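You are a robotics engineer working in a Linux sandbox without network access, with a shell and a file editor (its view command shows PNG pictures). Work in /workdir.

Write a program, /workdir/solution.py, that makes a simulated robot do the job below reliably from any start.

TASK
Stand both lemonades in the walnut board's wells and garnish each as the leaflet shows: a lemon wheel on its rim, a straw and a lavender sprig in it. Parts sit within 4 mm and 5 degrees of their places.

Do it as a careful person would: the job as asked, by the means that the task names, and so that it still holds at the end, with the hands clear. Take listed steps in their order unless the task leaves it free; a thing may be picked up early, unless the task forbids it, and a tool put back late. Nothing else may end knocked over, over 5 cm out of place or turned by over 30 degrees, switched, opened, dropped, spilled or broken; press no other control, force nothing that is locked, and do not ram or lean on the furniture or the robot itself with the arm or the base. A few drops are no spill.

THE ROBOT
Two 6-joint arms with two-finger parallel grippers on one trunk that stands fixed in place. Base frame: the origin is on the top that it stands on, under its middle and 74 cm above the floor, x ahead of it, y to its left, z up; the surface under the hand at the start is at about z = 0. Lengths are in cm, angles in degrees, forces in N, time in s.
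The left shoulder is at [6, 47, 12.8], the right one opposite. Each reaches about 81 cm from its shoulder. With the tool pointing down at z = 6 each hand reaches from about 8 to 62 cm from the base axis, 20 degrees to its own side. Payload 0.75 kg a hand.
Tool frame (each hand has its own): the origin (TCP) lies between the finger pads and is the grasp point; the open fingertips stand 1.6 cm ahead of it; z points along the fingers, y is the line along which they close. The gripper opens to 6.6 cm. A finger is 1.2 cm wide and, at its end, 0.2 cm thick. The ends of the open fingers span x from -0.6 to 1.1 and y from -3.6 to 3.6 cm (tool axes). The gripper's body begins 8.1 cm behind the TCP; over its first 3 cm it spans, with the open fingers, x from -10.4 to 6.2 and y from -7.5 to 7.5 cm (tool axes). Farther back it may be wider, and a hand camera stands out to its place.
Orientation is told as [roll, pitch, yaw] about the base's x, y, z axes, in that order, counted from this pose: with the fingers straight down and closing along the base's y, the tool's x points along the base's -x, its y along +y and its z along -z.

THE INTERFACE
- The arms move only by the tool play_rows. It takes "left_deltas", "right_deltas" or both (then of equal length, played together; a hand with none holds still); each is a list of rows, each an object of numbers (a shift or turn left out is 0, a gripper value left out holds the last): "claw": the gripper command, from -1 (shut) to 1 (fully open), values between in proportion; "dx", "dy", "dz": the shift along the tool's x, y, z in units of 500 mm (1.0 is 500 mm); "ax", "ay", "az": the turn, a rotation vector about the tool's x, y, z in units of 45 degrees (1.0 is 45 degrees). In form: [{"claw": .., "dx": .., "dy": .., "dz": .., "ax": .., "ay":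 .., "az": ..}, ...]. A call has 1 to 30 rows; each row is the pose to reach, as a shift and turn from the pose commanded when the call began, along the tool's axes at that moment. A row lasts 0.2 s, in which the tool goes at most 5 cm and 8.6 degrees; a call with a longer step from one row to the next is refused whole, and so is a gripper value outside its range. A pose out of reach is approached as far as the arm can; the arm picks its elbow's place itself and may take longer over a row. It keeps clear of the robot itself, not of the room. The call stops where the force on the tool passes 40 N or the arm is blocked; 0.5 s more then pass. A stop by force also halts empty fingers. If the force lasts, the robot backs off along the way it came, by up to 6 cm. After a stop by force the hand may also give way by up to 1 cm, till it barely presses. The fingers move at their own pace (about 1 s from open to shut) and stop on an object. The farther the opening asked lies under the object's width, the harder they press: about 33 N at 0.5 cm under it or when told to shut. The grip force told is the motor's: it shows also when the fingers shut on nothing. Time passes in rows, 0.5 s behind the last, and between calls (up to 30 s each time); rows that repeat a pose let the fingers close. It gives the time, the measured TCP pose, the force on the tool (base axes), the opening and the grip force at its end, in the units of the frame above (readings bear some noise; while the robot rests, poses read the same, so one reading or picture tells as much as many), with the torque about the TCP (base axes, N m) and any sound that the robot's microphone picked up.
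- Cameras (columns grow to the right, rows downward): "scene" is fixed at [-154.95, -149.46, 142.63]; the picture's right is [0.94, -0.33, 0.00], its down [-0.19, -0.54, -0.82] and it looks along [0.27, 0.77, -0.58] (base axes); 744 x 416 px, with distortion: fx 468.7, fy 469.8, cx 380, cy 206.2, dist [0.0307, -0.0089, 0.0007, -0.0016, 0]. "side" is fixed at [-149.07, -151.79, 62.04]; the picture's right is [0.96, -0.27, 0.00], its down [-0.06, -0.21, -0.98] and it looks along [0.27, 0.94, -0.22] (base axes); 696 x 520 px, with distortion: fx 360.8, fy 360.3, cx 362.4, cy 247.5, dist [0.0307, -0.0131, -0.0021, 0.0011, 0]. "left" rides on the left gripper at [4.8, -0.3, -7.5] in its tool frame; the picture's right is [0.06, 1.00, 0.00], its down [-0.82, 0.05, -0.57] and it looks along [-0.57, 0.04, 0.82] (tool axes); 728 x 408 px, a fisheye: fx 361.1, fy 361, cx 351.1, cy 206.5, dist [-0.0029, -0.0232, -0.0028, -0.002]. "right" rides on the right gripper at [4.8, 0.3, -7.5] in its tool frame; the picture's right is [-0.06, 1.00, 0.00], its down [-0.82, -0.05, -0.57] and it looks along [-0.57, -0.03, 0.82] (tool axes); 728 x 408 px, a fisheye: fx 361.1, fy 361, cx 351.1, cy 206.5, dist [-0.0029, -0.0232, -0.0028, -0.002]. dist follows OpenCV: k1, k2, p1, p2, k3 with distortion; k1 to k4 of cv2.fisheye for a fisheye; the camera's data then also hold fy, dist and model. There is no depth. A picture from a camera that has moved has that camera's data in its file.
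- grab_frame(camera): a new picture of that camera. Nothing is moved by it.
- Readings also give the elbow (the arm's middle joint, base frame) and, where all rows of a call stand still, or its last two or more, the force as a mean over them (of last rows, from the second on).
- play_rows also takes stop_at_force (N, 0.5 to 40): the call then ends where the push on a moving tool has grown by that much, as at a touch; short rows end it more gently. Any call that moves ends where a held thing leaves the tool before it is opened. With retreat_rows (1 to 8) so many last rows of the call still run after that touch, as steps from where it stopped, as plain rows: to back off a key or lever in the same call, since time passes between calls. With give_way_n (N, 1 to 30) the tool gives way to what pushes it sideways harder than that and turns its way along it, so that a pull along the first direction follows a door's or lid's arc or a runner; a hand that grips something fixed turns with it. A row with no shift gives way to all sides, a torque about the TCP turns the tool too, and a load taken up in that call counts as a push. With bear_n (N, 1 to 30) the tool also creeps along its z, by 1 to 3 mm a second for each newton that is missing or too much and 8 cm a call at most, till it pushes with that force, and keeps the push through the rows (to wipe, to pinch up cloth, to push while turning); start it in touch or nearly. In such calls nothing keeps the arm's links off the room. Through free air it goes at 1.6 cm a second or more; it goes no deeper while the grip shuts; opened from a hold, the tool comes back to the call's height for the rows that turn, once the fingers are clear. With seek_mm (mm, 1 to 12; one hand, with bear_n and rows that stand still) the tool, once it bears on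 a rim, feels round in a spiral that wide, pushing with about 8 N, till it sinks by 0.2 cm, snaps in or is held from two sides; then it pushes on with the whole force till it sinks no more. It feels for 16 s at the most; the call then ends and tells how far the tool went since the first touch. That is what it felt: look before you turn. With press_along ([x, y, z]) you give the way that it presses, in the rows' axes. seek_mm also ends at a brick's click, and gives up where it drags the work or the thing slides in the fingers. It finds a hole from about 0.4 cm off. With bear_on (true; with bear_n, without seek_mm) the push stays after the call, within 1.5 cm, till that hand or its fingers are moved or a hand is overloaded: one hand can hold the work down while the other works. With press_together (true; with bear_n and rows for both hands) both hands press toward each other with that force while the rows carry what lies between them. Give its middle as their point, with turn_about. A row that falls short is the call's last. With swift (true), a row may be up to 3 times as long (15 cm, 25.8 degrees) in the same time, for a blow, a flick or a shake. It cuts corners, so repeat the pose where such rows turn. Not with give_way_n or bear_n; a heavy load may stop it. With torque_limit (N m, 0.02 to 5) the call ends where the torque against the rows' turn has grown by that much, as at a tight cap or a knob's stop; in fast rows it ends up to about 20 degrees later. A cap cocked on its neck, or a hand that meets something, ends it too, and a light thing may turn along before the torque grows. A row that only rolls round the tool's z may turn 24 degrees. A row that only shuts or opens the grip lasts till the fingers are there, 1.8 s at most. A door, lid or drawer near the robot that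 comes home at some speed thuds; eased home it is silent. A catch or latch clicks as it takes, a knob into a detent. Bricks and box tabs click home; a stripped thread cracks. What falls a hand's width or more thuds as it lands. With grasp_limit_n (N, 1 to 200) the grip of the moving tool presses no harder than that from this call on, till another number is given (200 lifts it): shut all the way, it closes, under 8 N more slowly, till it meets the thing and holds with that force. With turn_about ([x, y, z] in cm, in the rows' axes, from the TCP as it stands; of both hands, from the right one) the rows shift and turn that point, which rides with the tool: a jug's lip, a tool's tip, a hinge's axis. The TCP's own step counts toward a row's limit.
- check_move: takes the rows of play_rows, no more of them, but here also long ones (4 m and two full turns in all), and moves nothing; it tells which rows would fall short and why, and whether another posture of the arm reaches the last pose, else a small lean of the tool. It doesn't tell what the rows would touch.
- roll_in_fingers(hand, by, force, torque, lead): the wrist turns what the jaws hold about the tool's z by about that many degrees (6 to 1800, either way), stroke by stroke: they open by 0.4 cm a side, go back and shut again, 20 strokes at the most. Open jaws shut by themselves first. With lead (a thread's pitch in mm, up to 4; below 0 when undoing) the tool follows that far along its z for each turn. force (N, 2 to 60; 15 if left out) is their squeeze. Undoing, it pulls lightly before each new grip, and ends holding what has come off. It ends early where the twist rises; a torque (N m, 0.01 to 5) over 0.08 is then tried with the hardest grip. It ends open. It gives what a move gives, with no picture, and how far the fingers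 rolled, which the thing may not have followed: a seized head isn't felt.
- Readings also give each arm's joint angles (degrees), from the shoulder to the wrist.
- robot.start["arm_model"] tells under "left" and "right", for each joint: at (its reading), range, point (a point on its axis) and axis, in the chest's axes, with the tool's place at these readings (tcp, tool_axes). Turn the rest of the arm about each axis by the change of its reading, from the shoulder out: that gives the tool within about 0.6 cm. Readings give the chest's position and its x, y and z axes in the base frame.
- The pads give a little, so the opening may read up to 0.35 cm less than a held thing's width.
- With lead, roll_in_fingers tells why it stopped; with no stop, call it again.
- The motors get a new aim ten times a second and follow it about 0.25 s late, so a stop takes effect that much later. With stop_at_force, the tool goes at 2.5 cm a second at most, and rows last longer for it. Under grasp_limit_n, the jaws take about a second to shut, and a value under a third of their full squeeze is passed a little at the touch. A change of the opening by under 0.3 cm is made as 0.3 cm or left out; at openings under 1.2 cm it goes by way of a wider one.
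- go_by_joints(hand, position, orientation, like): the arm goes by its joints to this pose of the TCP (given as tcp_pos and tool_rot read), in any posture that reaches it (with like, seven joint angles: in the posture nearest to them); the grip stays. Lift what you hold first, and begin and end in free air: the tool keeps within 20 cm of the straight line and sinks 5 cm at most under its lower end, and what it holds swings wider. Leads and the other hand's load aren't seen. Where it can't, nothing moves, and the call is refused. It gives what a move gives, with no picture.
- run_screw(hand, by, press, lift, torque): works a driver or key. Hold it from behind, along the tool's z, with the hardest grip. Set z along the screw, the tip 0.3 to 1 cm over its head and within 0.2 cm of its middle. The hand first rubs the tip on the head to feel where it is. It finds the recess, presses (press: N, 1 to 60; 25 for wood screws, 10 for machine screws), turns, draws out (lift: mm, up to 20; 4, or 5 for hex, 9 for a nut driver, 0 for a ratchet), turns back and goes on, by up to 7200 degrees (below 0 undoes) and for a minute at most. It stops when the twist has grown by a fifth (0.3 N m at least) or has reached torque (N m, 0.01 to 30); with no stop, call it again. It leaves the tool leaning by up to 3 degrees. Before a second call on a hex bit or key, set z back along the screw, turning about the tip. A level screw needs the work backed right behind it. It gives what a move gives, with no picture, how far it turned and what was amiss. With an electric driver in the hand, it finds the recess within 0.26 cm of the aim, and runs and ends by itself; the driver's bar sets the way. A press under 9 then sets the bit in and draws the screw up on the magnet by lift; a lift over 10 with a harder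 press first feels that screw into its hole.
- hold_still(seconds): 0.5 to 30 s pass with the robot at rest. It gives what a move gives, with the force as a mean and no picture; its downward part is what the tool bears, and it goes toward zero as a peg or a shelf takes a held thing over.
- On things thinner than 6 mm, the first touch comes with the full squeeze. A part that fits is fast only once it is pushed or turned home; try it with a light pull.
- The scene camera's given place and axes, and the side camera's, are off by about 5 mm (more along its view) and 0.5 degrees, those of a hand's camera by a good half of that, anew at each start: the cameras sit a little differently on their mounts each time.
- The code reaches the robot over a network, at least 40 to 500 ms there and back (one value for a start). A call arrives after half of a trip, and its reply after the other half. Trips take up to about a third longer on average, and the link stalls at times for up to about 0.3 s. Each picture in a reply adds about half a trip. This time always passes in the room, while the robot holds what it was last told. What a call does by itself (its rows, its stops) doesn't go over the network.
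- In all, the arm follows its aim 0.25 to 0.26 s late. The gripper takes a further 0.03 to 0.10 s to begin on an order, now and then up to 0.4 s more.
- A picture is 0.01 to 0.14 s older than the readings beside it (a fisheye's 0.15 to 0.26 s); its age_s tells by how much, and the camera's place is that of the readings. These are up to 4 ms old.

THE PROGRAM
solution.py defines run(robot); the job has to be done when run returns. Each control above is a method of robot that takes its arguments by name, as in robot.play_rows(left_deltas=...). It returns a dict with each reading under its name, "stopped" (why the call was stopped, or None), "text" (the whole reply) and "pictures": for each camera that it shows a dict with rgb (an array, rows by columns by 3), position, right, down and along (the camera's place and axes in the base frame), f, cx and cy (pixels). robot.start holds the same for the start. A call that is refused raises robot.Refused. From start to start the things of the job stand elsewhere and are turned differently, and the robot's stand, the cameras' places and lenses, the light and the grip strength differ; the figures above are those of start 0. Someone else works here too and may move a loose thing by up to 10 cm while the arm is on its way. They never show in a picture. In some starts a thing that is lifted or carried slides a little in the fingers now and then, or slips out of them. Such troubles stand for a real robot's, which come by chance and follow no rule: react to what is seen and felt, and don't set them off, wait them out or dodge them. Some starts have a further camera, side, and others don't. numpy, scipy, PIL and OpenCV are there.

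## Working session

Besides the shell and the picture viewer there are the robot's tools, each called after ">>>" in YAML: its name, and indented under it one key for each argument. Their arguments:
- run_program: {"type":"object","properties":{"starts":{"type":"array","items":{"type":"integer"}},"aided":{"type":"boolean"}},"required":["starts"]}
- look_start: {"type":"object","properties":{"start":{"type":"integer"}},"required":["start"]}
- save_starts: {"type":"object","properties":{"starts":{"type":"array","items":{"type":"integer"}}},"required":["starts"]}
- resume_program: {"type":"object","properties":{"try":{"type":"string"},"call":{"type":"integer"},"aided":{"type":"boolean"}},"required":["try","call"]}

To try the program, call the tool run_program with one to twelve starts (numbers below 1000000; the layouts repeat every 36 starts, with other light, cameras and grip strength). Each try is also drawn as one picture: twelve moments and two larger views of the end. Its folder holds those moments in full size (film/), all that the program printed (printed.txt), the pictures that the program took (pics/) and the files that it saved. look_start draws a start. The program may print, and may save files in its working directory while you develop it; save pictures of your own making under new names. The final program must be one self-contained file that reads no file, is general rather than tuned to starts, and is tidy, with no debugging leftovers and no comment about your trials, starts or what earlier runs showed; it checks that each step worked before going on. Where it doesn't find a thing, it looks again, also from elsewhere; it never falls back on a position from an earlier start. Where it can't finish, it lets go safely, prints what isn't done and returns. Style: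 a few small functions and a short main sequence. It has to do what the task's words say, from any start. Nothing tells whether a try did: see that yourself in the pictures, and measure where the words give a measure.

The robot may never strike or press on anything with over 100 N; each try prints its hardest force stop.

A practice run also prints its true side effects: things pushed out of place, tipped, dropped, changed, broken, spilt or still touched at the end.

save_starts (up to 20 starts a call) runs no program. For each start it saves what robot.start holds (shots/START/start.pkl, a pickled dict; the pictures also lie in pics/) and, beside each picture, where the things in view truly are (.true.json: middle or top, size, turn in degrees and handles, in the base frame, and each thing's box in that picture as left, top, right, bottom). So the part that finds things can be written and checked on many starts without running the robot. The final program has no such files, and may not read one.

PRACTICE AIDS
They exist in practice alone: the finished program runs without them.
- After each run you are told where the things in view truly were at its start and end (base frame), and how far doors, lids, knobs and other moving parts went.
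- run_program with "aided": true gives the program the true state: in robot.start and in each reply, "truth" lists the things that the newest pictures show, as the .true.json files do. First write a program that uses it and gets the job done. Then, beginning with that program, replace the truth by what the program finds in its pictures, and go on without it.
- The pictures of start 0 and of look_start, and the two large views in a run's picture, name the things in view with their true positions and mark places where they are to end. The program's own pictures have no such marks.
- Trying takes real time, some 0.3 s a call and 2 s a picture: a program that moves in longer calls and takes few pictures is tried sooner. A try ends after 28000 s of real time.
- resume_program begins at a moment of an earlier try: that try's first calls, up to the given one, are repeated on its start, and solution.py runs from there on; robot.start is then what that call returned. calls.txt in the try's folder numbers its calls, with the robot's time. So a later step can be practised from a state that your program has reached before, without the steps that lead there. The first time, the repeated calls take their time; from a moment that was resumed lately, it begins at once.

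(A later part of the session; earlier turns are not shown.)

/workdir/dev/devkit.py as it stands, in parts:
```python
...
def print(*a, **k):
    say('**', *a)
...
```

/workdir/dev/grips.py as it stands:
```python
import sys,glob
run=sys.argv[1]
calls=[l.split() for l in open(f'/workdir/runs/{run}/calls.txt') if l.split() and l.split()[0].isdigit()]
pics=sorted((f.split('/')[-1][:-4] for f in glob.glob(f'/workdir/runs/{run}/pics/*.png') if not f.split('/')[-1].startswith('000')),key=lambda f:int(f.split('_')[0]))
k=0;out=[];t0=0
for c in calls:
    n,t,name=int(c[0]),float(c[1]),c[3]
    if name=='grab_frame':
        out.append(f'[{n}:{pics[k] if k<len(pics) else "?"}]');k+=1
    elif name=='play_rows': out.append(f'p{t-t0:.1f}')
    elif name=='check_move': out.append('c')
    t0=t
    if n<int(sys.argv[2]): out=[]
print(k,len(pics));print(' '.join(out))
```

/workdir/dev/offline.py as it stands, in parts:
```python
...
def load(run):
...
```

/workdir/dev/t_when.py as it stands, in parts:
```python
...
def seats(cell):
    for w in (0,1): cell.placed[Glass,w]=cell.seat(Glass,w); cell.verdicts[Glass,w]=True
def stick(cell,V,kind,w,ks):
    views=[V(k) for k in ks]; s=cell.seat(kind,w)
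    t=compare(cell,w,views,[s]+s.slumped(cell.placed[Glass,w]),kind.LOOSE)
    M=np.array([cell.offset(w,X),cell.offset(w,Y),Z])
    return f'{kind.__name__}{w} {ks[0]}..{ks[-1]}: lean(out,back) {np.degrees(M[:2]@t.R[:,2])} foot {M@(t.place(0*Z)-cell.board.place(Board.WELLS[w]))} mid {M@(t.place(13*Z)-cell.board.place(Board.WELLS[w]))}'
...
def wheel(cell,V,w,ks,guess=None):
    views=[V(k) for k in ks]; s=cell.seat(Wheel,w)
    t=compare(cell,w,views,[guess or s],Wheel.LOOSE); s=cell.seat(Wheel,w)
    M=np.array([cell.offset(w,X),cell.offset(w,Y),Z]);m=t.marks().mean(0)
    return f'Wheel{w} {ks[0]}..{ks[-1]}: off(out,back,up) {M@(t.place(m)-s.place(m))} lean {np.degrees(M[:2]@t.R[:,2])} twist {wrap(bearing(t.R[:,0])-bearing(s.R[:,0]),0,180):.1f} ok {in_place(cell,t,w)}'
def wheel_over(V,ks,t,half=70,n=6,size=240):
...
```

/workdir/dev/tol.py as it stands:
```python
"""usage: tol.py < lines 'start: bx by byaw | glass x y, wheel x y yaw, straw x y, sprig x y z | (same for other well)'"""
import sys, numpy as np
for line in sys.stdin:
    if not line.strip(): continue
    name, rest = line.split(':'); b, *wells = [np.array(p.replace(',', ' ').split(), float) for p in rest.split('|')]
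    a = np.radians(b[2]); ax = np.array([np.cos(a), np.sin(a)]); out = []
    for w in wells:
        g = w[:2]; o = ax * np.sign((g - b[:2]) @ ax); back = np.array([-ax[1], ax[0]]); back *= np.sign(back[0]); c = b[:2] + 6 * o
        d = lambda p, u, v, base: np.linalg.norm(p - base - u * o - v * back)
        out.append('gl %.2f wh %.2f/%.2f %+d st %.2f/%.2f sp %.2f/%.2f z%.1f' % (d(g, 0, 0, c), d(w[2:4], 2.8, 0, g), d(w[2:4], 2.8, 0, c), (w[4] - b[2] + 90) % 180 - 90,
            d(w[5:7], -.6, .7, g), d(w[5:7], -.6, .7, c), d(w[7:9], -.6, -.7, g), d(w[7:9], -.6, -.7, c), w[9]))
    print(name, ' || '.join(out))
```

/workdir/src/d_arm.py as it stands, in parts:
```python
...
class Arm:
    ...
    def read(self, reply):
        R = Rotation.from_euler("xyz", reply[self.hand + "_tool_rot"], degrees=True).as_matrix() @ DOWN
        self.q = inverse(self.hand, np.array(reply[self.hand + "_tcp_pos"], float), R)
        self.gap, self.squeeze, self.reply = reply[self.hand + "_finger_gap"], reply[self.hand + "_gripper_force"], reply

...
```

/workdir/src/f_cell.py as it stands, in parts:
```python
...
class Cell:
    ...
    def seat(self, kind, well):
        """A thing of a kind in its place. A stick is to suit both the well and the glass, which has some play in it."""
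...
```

```bash
cd /workdir; python3 dev/grips.py 131_start80 380 | sed 's/ p[0-9.]*//g; s/ c / /g' | cut -c1-4500; cat src/b_view.py
```

```text
254 254
p2.3 [386:431_left] [388:433_right] [393:438_left] [395:440_right] [402:448_right] [406:452_right] [410:456_right] [412:458_left] c [419:466_right] [423:470_right] [429:476_right] [432:479_right] [435:482_right] c [447:495_left] [449:497_right] [453:501_left] [455:503_right] [462:510_left] [464:512_right] [468:517_left] [470:519_right] [477:526_left] [479:528_right] [483:532_left] [485:534_right] [492:541_right] [496:546_right] [501:551_right] [503:553_left] c [510:560_right] [514:564_right] [519:569_right] [522:573_right] [525:576_right] c [535:586_left] [537:588_right] [541:592_left] [543:594_right] [547:598_left] [549:600_right] [553:604_left] [555:607_right] [560:612_left] [562:614_right] [566:618_left] [568:620_right] [576:628_right] [583:636_left] [587:640_left] [592:645_left] [594:647_right] c [601:654_right] [605:658_right] [610:664_right] [613:667_right] [616:670_right] c [626:680_left] [628:682_right] [632:686_left] [634:688_right] [638:692_left] [640:694_right] [645:700_left] [647:702_right] [652:707_left] [654:709_right] [658:713_left] [660:715_right] [670:725_right] [677:733_left] [682:738_left] [687:743_left] [689:745_right] [693:749_left] [697:753_left] [701:757_left] [703:759_right] [707:763_left] [711:768_left] [715:772_left] c [724:781_right] [728:785_right] [733:790_right] [736:793_right] [739:796_right] c [750:808_left] [752:810_right] [757:815_left] [759:817_right] [763:821_left] [765:823_right] [769:827_left] [771:829_right] [775:833_left] [777:835_right] [782:840_left] [784:842_right] [795:854_right] [802:861_left] [807:866_left] [812:871_left] [814:873_right] [818:877_left] [823:883_left] [827:887_left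] [829:889_right] c [836:896_left] [840:900_left] [845:905_left] [848:908_left] [851:911_left] c [862:922_right] [864:924_left] [868:929_right] [870:931_left] [874:935_right] [876:937_left] [880:941_right] [882:943_left] [886:947_right] [888:949_left] [893:954_right] [895:956_left] [908:969_left] [911:972_left] [914:976_left] [921:983_right] [925:987_right] [930:992_right] [932:994_left] [936:998_right] [940:1002_right] [944:1006_right] [946:1008_left] c [953:1015_left] [957:1019_left] [962:1025_left] [965:1028_left] [968:1031_left] c [979:1042_right] [981:1044_left] [985:1048_right] [987:1050_left] [992:1055_right] [994:1057_left] [998:1061_right] [1000:1063_left] [1004:1067_right] [1006:1069_left] [1010:1073_right] [1012:1075_left] [1024:1088_left] [1027:1091_left] [1030:1094_left] [1033:1097_left] [1037:1101_left] [1040:1104_left] [1043:1107_left] [1050:1114_right] [1054:1118_right] [1058:1122_right] [1060:1124_left] [1064:1128_left] [1069:1134_left] [1073:1138_left] [1075:1140_right] [1079:1144_right] [1083:1148_right] [1087:1152_right] [1089:1154_left] [1093:1158_right] [1097:1162_right] [1101:1166_right] [1103:1168_left] c


# ---------------------------------------------------------------- pictures

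# A finger in tool axes, y counted from its pad: the edges that the hand's camera sees, and its hull.
FINGER_EDGES = np.array([[1.71, 2.17, -2.78], [0.86, 0.03, 1.70], [-0.13, -0.01, 1.58], [-2.42, 0.64, -4.70]])
FINGER_HULL = np.vstack([FINGER_EDGES, [[2.3, 2.7, -5.0], [2.15, 2.65, -3.5], [2.15, 0.6, -3.5], [1.8, 3.2, -6.5],
                                        [-2.9, 0.7, -6.2], [-2.0, 3.4, -7.0], [1.5, 0.6, -7.0]]])
# Hues as ranges of log(red / green) and of log(green / blue) in white light.
HUES = {"walnut": (0.12, 0.55, 0.05, 0.5), "lemon": (-0.1, 0.25, 0.55, 3.0), "copper": (0.32, 0.9, 0.3, 1.3),
        "drink": (0.18, 1.0, -1.0, -0.15), "bloom": (-0.05, 0.32, -1.0, -0.15), "leaf": (-0.6, -0.03, 0.08, 0.9)}


def finger_points(points, gap):
    """Points of both fingers at an opening."""
    return ((points + Y * gap / 2) * np.array([[[1, 1, 1]], [[1, -1, 1]]])).reshape(-1, 3)


def sample(image, pixels):
    return map_coordinates(image, [pixels[..., 1], pixels[..., 0]], order=1, mode="nearest")


class View(Camera):
    """A hand camera's picture with its colour maps and the part of it that the fingers leave free."""
    lag = np.zeros(6)  # how far the thing to be measured was off its present pose when the picture was taken

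    def __init__(self, picture, tool, mount, gap):
        super().__init__(picture, *mount)
        hidden = np.zeros(self.size[::-1], np.uint8)
        for hull in finger_points(FINGER_HULL, gap).reshape(2, -1, 3):
            pixels = self.pixels(np.linspace(hull[:, None], hull[None], 5).reshape(-1, 3))
            cv2.fillConvexPoly(hidden, cv2.convexHull(pixels.astype(np.int32)), 1)
        self.free = 1 - cv2.dilate(hidden, np.ones((7, 7)))
        self.tool, self.gap, self.p, self.R = tool, gap, tool[0] + tool[1] @ mount[0], tool[1] @ mount[1]
        rgb = picture["rgb"].astype(np.float32) + 6
        grey = (rgb.min(2) > 80) & (rgb.max(2) < np.minimum(255, 1.35 * rgb.min(2)))
        if grey.sum() > 500:
            rgb /= np.median(rgb[grey] / rgb[grey].mean(1, keepdims=True), 0)
        red, green, blue = np.log(cv2.GaussianBlur(rgb, (0, 0), 0.7)).transpose(2, 0, 1)
        self.maps = {"light": np.log(rgb.mean(2)), "blue": rgb[..., 2] / 255, "red": red - green, "yellow": green - blue}

    def at(self, name, pixels):
        if name in self.maps:
            return sample(self.maps[name], pixels)
        red, yellow = self.at("red", pixels), self.at("yellow", pixels)
        if name == "warm":
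            return red + yellow
        limits = HUES[name]
        inside = np.min([red - limits[0], limits[1] - red, yellow - limits[2], limits[3] - yellow], 0)
        return np.clip(0.5 + inside / 0.1, 0, 1)

    def shows(self, pixels):
        return self.holds(pixels) & (sample(self.free, pixels) > 0)

    def moved(self, change):
        """This view with the camera shifted and turned about the TCP."""
        other, D, (p, R) = copy(self), turn(change[3:]), self.tool
        other.tool, other.p, other.R = (p + change[:3], D @ R), p + change[:3] + D @ (self.p - p), D @ self.R
        return other


def probe(view, thing, curve, steps):
    """Look across one curve of a thing's outline.

    Gives, for its points in view: where they are, how their pixels move across the curve with them,
    the curve's normals in the picture, and how much each step along these looks like the edge.
    """
    points, along, outward, response = curve
    points = thing.place(points)
    shown = view.shows(view.pixels(points))
    points, along, outward = points[shown], along[shown] @ thing.R.T, outward[shown] @ thing.R.T
    pixels = view.pixels(points)
    slopes = (view.pixels(points[:, None] + 0.01 * np.eye(3)) - pixels[:, None]) / 0.01
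    normals = unit(np.einsum("ni,nij->nj", along, slopes))[:, ::-1] * [1, -1]
    normals *= np.sign(np.einsum("ni,nij,nj->n", outward, slopes, normals))[:, None]
    slopes = dot(slopes, normals[:, None])

    def spots(offset):
        return pixels[:, None] + (steps + offset)[..., None] * normals[:, None]

    strength = response(lambda name, d=0: view.at(name, spots(d)), np.linalg.norm(slopes, axis=1, keepdims=True))
    return points, slopes, normals, np.maximum(strength, 0) * view.shows(spots(0))


def find_edges(view, thing, reach):
    """Seek a thing's outline in a picture, within reach of where it ought to be.

    Gives the outline's points in view, their slopes, how many pixels outward their edges lie
    (nan where there is none), and the number of each point's curve.
    """
    steps = np.linspace(-1, 1, 49) * max(2.5, reach * view.focal[0] / np.linalg.norm(thing.p - view.p))
    parts = [probe(view, thing, curve, steps) for curve in thing.outline(thing.local(view.p))]
    points, slopes, normals, strength = map(np.concatenate, zip(*parts))
    strength = gaussian_filter1d(strength, max(0.5, 0.4 / (steps[1] - steps[0])), axis=1)
    crests = np.sqrt(np.minimum(strength, 4)) * (strength > 1) * (strength == maximum_filter1d(strength, 3, axis=1))
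    crests[:, [0, -1]] = 0
    shifts = (np.linspace(0, 1, 9)[:, None, None] * ring(32)[:, :2]).reshape(-1, 2)
    index = np.rint((normals @ shifts.T + 1) * 24).astype(int)
    votes = np.take_along_axis(gaussian_filter1d(crests, 2.5, axis=1), index, 1).sum(0) * (1 - 0.3 * dot(shifts, shifts))
    crests *= np.exp(-((np.arange(49) - index[:, [np.argmax(votes)]]) / 14) ** 2)
    gaps = np.where(crests.max(1) > 0.05, steps[np.argmax(crests, 1)], np.nan)
    return points, slopes, gaps, np.repeat(range(len(parts)), [len(part[0]) for part in parts])


def spread(shift, angle):
    """How far something may be off its pose: along x, y and z, then about them."""
    return np.r_[np.broadcast_to(shift, 3), np.broadcast_to(angle, 3)] + 1e-4


FIXED, STRAY = spread(0, 0), spread(0.15, 0.25)  # a view to go by, and one from another posture


def measure(views, things, spreads, reaches=(0.8, 0.4, 0.15, 0.08)):
    """Shift and turn views and things, within their spreads, till the outlines lie on the pictures' edges.

    The result has the moved views and things, their covariance, and for each view and thing how many
    points of the outline are in view (shown) and how many lie on an edge (hits).
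    """
    n, spreads = len(views), np.concatenate(spreads)
    x = np.zeros(len(spreads))
    for reach in reaches:
        moved = [item.moved(change) for item, change in zip([*views, *things], x.reshape(-1, 6))]
        rows, notes = [], []
        for i, j in product(range(n), range(n, len(moved))):
            points, slopes, gaps, curves = find_edges(moved[i], moved[j].moved(moved[i].lag * (j == n)), reach)
            row = np.zeros((len(points), len(moved), 6))
            for k, centre, sign in ((i, moved[i].tool[0], -1), (j, moved[j].p, 1)):
                row[:, k] = sign * np.c_[slopes, np.radians(np.cross(points - centre, slopes))]
            pair, scale = i * len(things) + j - n, np.linalg.norm(slopes, axis=1)
            rows.append(row.reshape(len(points), len(x)))
            notes.append(np.c_[gaps, np.hypot(0.4, moved[j].FUZZ * scale), 0.2 * reach * scale, 10 * pair + curves])
        gaps, error, slack, curves = np.vstack(notes).T
        found, pairs = ~np.isnan(gaps), (curves // 10).astype(int)
        step, covariance, misses = solve(np.vstack(rows)[found], gaps[found], error[found], slack[found],
                                         curves[found], x, spreads)
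        x = x + step
    moved = [item.moved(change) for item, change in zip([*views, *things], x.reshape(-1, 6))]
    shown, hits = (np.bincount(chosen, minlength=n * len(things)).reshape(n, -1)
                   for chosen in (pairs, pairs[found][np.abs(misses) < 2 * error[found]]))
    return SimpleNamespace(views=moved[:n], things=moved[n:], covariance=covariance, shown=shown, hits=hits)


def quality(fit, thing=0, views=slice(None)):
    """About the share of a thing's outline that a measurement found in some of its views."""
    return fit.hits[views, thing].sum() / (fit.shown[views, thing].sum() + 30)


def solve(slopes, gaps, error, slack, curves, x, spreads):
    """One robust step of measure. Blur and glare may make each curve as a whole seem a little wider or thinner."""
    member = curves[:, None] == np.unique(curves)
    A, prior = np.c_[slopes, member], np.r_[spreads, np.full(member.shape[1], 0.5)] ** -2
    x, misses = np.pad(x, (0, member.shape[1])), np.zeros(len(gaps))
    trust = 1 / (error ** 2 * np.maximum(1, member @ member.sum(0) / 20))
    for _ in range(6):
        weight = trust / (1 + (misses / np.maximum(error, slack)) ** 2) ** 1.5
        covariance = np.linalg.inv(A.T * weight @ A + np.diag(prior))
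        step = covariance @ (A.T @ (weight * gaps) - prior * x)
        misses = gaps - A @ step
    return step[:len(spreads)], covariance[:len(spreads), :len(spreads)], misses


def grid(low, high, step):
    return np.stack(np.meshgrid(*(np.arange(a, b, step) for a, b in zip(low, high)), indexing="ij"), -1)


def peaks(score, cells, count, apart):
    """The best cells of a score, no two of them close together."""
    score, cells, best = score.ravel().copy(), cells.reshape(score.size, -1), []
    while len(best) < count and score.max() > 0:
        best.append(cells[np.argmax(score)])
        score[np.linalg.norm(cells[:, :2] - best[-1][:2], axis=1) < apart] = 0
    return best
```

```bash
cd /workdir; cat > /tmp/t1.py <<'EOF'
exec(open('/workdir/dev/t_when.py').read())
cell,V=load('131_start80');seats(cell)
for ks in ([586,592],[598,604],[612,618],[636,640,645,647],[680,686,692,700,707,713],[749,753,757,759],[763,768,772],[781,785],[808,815,821,827,833,840],[877,883,887,889],[998,1002,1006,1008],[1128,1134,1138,1140],[1158,1162,1166,1168]):
    for w in (1,):
        try: print(wheel(cell,V,w,ks))
        except Trouble as e: print(ks,e)
for ks in ([733,738,743,745],[749,753,757,759]):
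  for w in (0,1):
    try: print(stick(cell,V,Straw,w,ks))
    except Trouble as e: print(ks,e)
wheel_over(V,[612,618,636,640,645,680,707,749,753,757,763,768,772,781,785,790,793,796,808,840,877,883,887,1158,1162,1166,1168,1128,1134,1138],cell.seat(Wheel,1))
EOF
python3 /tmp/t1.py
```

```text
Wheel1 586..592: off(out,back,up) [ 0.05 -0.11  0.05] lean [-0.03 -0.08] twist -0.9 ok True
Wheel1 598..604: off(out,back,up) [ 0.18 -0.25  0.02] lean [-0.02 -0.24] twist -1.2 ok True
Wheel1 612..618: off(out,back,up) [ 0.23  0.23 -0.06] lean [-0.09  0.18] twist 2.3 ok True
Wheel1 636..647: off(out,back,up) [-0.45  0.32  0.26] lean [-0.07 -0.59] twist -1.3 ok False
Wheel1 680..713: off(out,back,up) [ 0.15 -0.06 -0.06] lean [-0.54  0.2 ] twist -3.9 ok True
Wheel1 749..759: off(out,back,up) [ 0.09  0.11 -0.  ] lean [ 0.02 -0.21] twist 8.1 ok False
Wheel1 763..772: off(out,back,up) [ 0.06 -0.12  0.06] lean [-0.09 -0.03] twist 2.6 ok True
Wheel1 781..785: off(out,back,up) [ 0.04 -0.08  0.18] lean [-0.5  -0.26] twist 7.3 ok True
Wheel1 808..840: off(out,back,up) [ 0.14 -0.17  0.02] lean [-0.42 -0.76] twist 3.3 ok True
Wheel1 877..889: off(out,back,up) [ 0.06 -0.11  0.08] lean [ 0.15 -0.01] twist 9.2 ok False
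Wheel1 998..1008: off(out,back,up) [0.   0.01 0.06] lean [-0. -0.] twist 1.8 ok True
Wheel1 1128..1140: off(out,back,up) [-0.04 -0.14  0.1 ] lean [-0.29 -0.14] twist 7.5 ok True
Wheel1 1158..1168: off(out,back,up) [-0.01 -0.08  0.09] lean [-0.59  0.48] twist 2.7 ok True
Straw0 733..745: lean(out,back) [-0.29 -0.56] foot [-0.51  0.66  2.05] mid [-0.57  0.54 15.05]
Straw1 733..745: lean(out,back) [11.3   0.17] foot [-0.48  0.65  2.1 ] mid [ 2.08  0.69 14.85]
Straw0 749..759: lean(out,back) [-0.23  0.15] foot [-0.39  0.56  1.59] mid [-0.44  0.6  14.59]
Straw1 749..759: lean(out,back) [11.3   0.16] foot [-0.42  0.61  2.14] mid [ 2.14  0.65 14.89]
```

View /tmp/v.png

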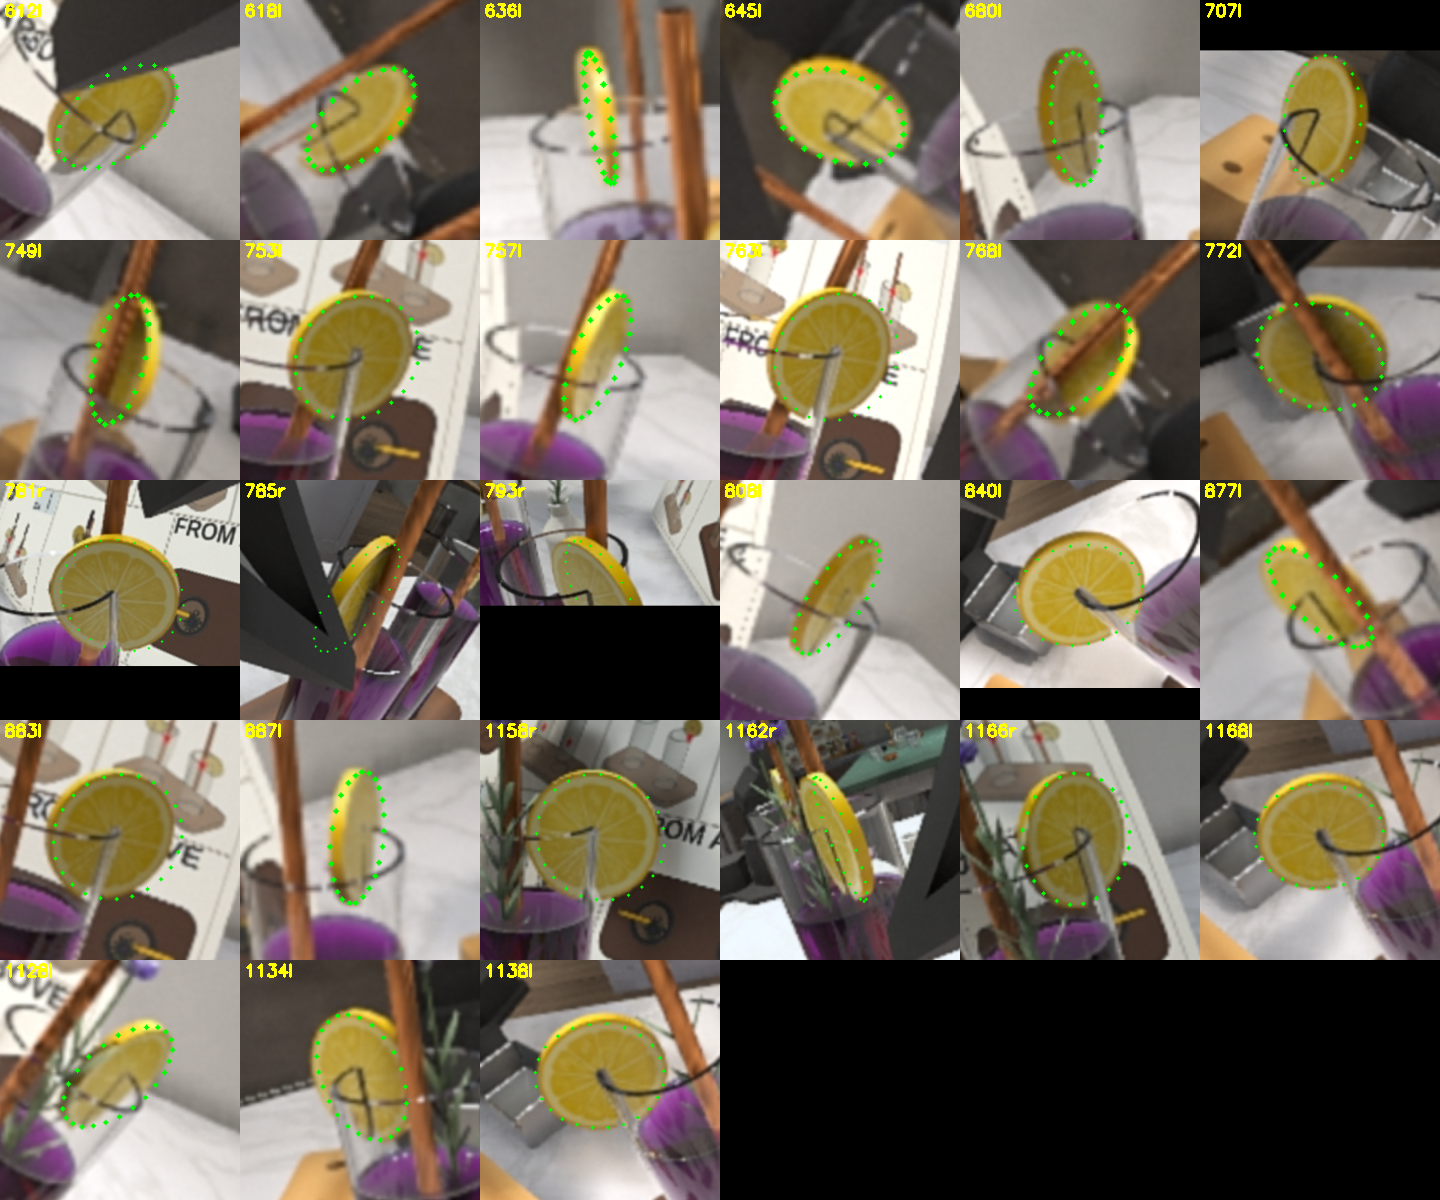

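```bash
cd /workdir; cmp solution.py old/final_F.py && echo same; wc -l solution.py src/*.py; ls runs | tail -5; cat dev/r131.txt | python3 dev/tol.py
```

```text
same
  1762 solution.py
   172 src/a_geom.py
   172 src/b_view.py
   353 src/c_things.py
   211 src/d_arm.py
   136 src/e_plan.py
   218 src/f_cell.py
   409 src/g_steps.py
    91 src/z_main.py
  3524 total
131_start87
131_start91
131_start92
131_start97
131_start98
73 gl 0.10 wh 0.28/0.22 +0 st 0.22/0.14 sp 0.14/0.10 z13.5 || gl 0.00 wh 0.00/0.00 -1 st 0.00/0.00 sp 0.00/0.00 z13.5
77 gl 0.08 wh 0.23/0.31 +2 st 0.25/0.28 sp 0.10/0.17 z13.5 || gl 0.14 wh 0.10/0.08 +1 st 0.21/0.19 sp 0.20/0.12 z13.5
79 gl 0.07 wh 0.13/0.19 -1 st 0.14/0.14 sp 0.37/0.31 z13.5 || gl 0.22 wh 0.15/0.22 +0 st 0.16/0.10 sp 0.25/0.04 z13.5
80 gl 0.26 wh 0.21/0.44 +0 st 0.28/0.07 sp 0.19/0.12 z13.5 || gl 0.17 wh 0.10/0.12 +7 st 0.21/0.11 sp 0.12/0.14 z13.5
87 gl 0.06 wh 0.09/0.13 +1 st 0.26/0.21 sp 0.14/0.11 z13.5 || gl 0.20 wh 0.14/0.17 -1 st 0.31/0.11 sp 0.06/0.18 z13.5
91 gl 0.08 wh 0.09/0.17 +1 st 0.12/0.14 sp 0.14/0.06 z13.5 || gl 0.06 wh 0.14/0.11 +0 st 0.27/0.26 sp 0.10/0.16 z13.5
92 gl 0.12 wh 0.35/0.35 -1 st 0.06/0.18 sp 0.08/0.14 z13.5 || gl 0.23 wh 0.14/0.22 -1 st 0.22/0.10 sp 0.08/0.17 z13.5
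97 gl 0.09 wh 0.11/0.10 +0 st 0.08/0.05 sp 0.17/0.21 z13.5 || gl 0.16 wh 0.20/0.18 +0 st 0.36/0.23 sp 0.30/0.16 z13.5
98 gl 0.20 wh 0.20/0.30 +1 st 0.07/0.13 sp 0.17/0.03 z13.5 || gl 0.14 wh 0.02/0.13 +1 st 0.10/0.21 sp 0.25/0.13 z13.5
124 gl 0.16 wh 0.30/0.31 +2 st 0.14/0.07 sp 0.16/0.07 z13.5 || gl 0.15 wh 0.07/0.13 -1 st 0.22/0.16 sp 0.09/0.21 z13.5
125 gl 0.19 wh 0.21/0.15 -1 st 0.26/0.43 sp 0.28/0.44 z13.5 || gl 0.04 wh 0.22/0.19 -1 st 0.15/0.10 sp 0.24/0.19 z13.5
129 gl 0.19 wh 0.22/0.40 +0 st 0.03/0.21 sp 0.08/0.11 z13.5 || gl 0.10 wh 0.14/0.09 +1 st 0.25/0.21 sp 0.21/0.13 z13.5
```

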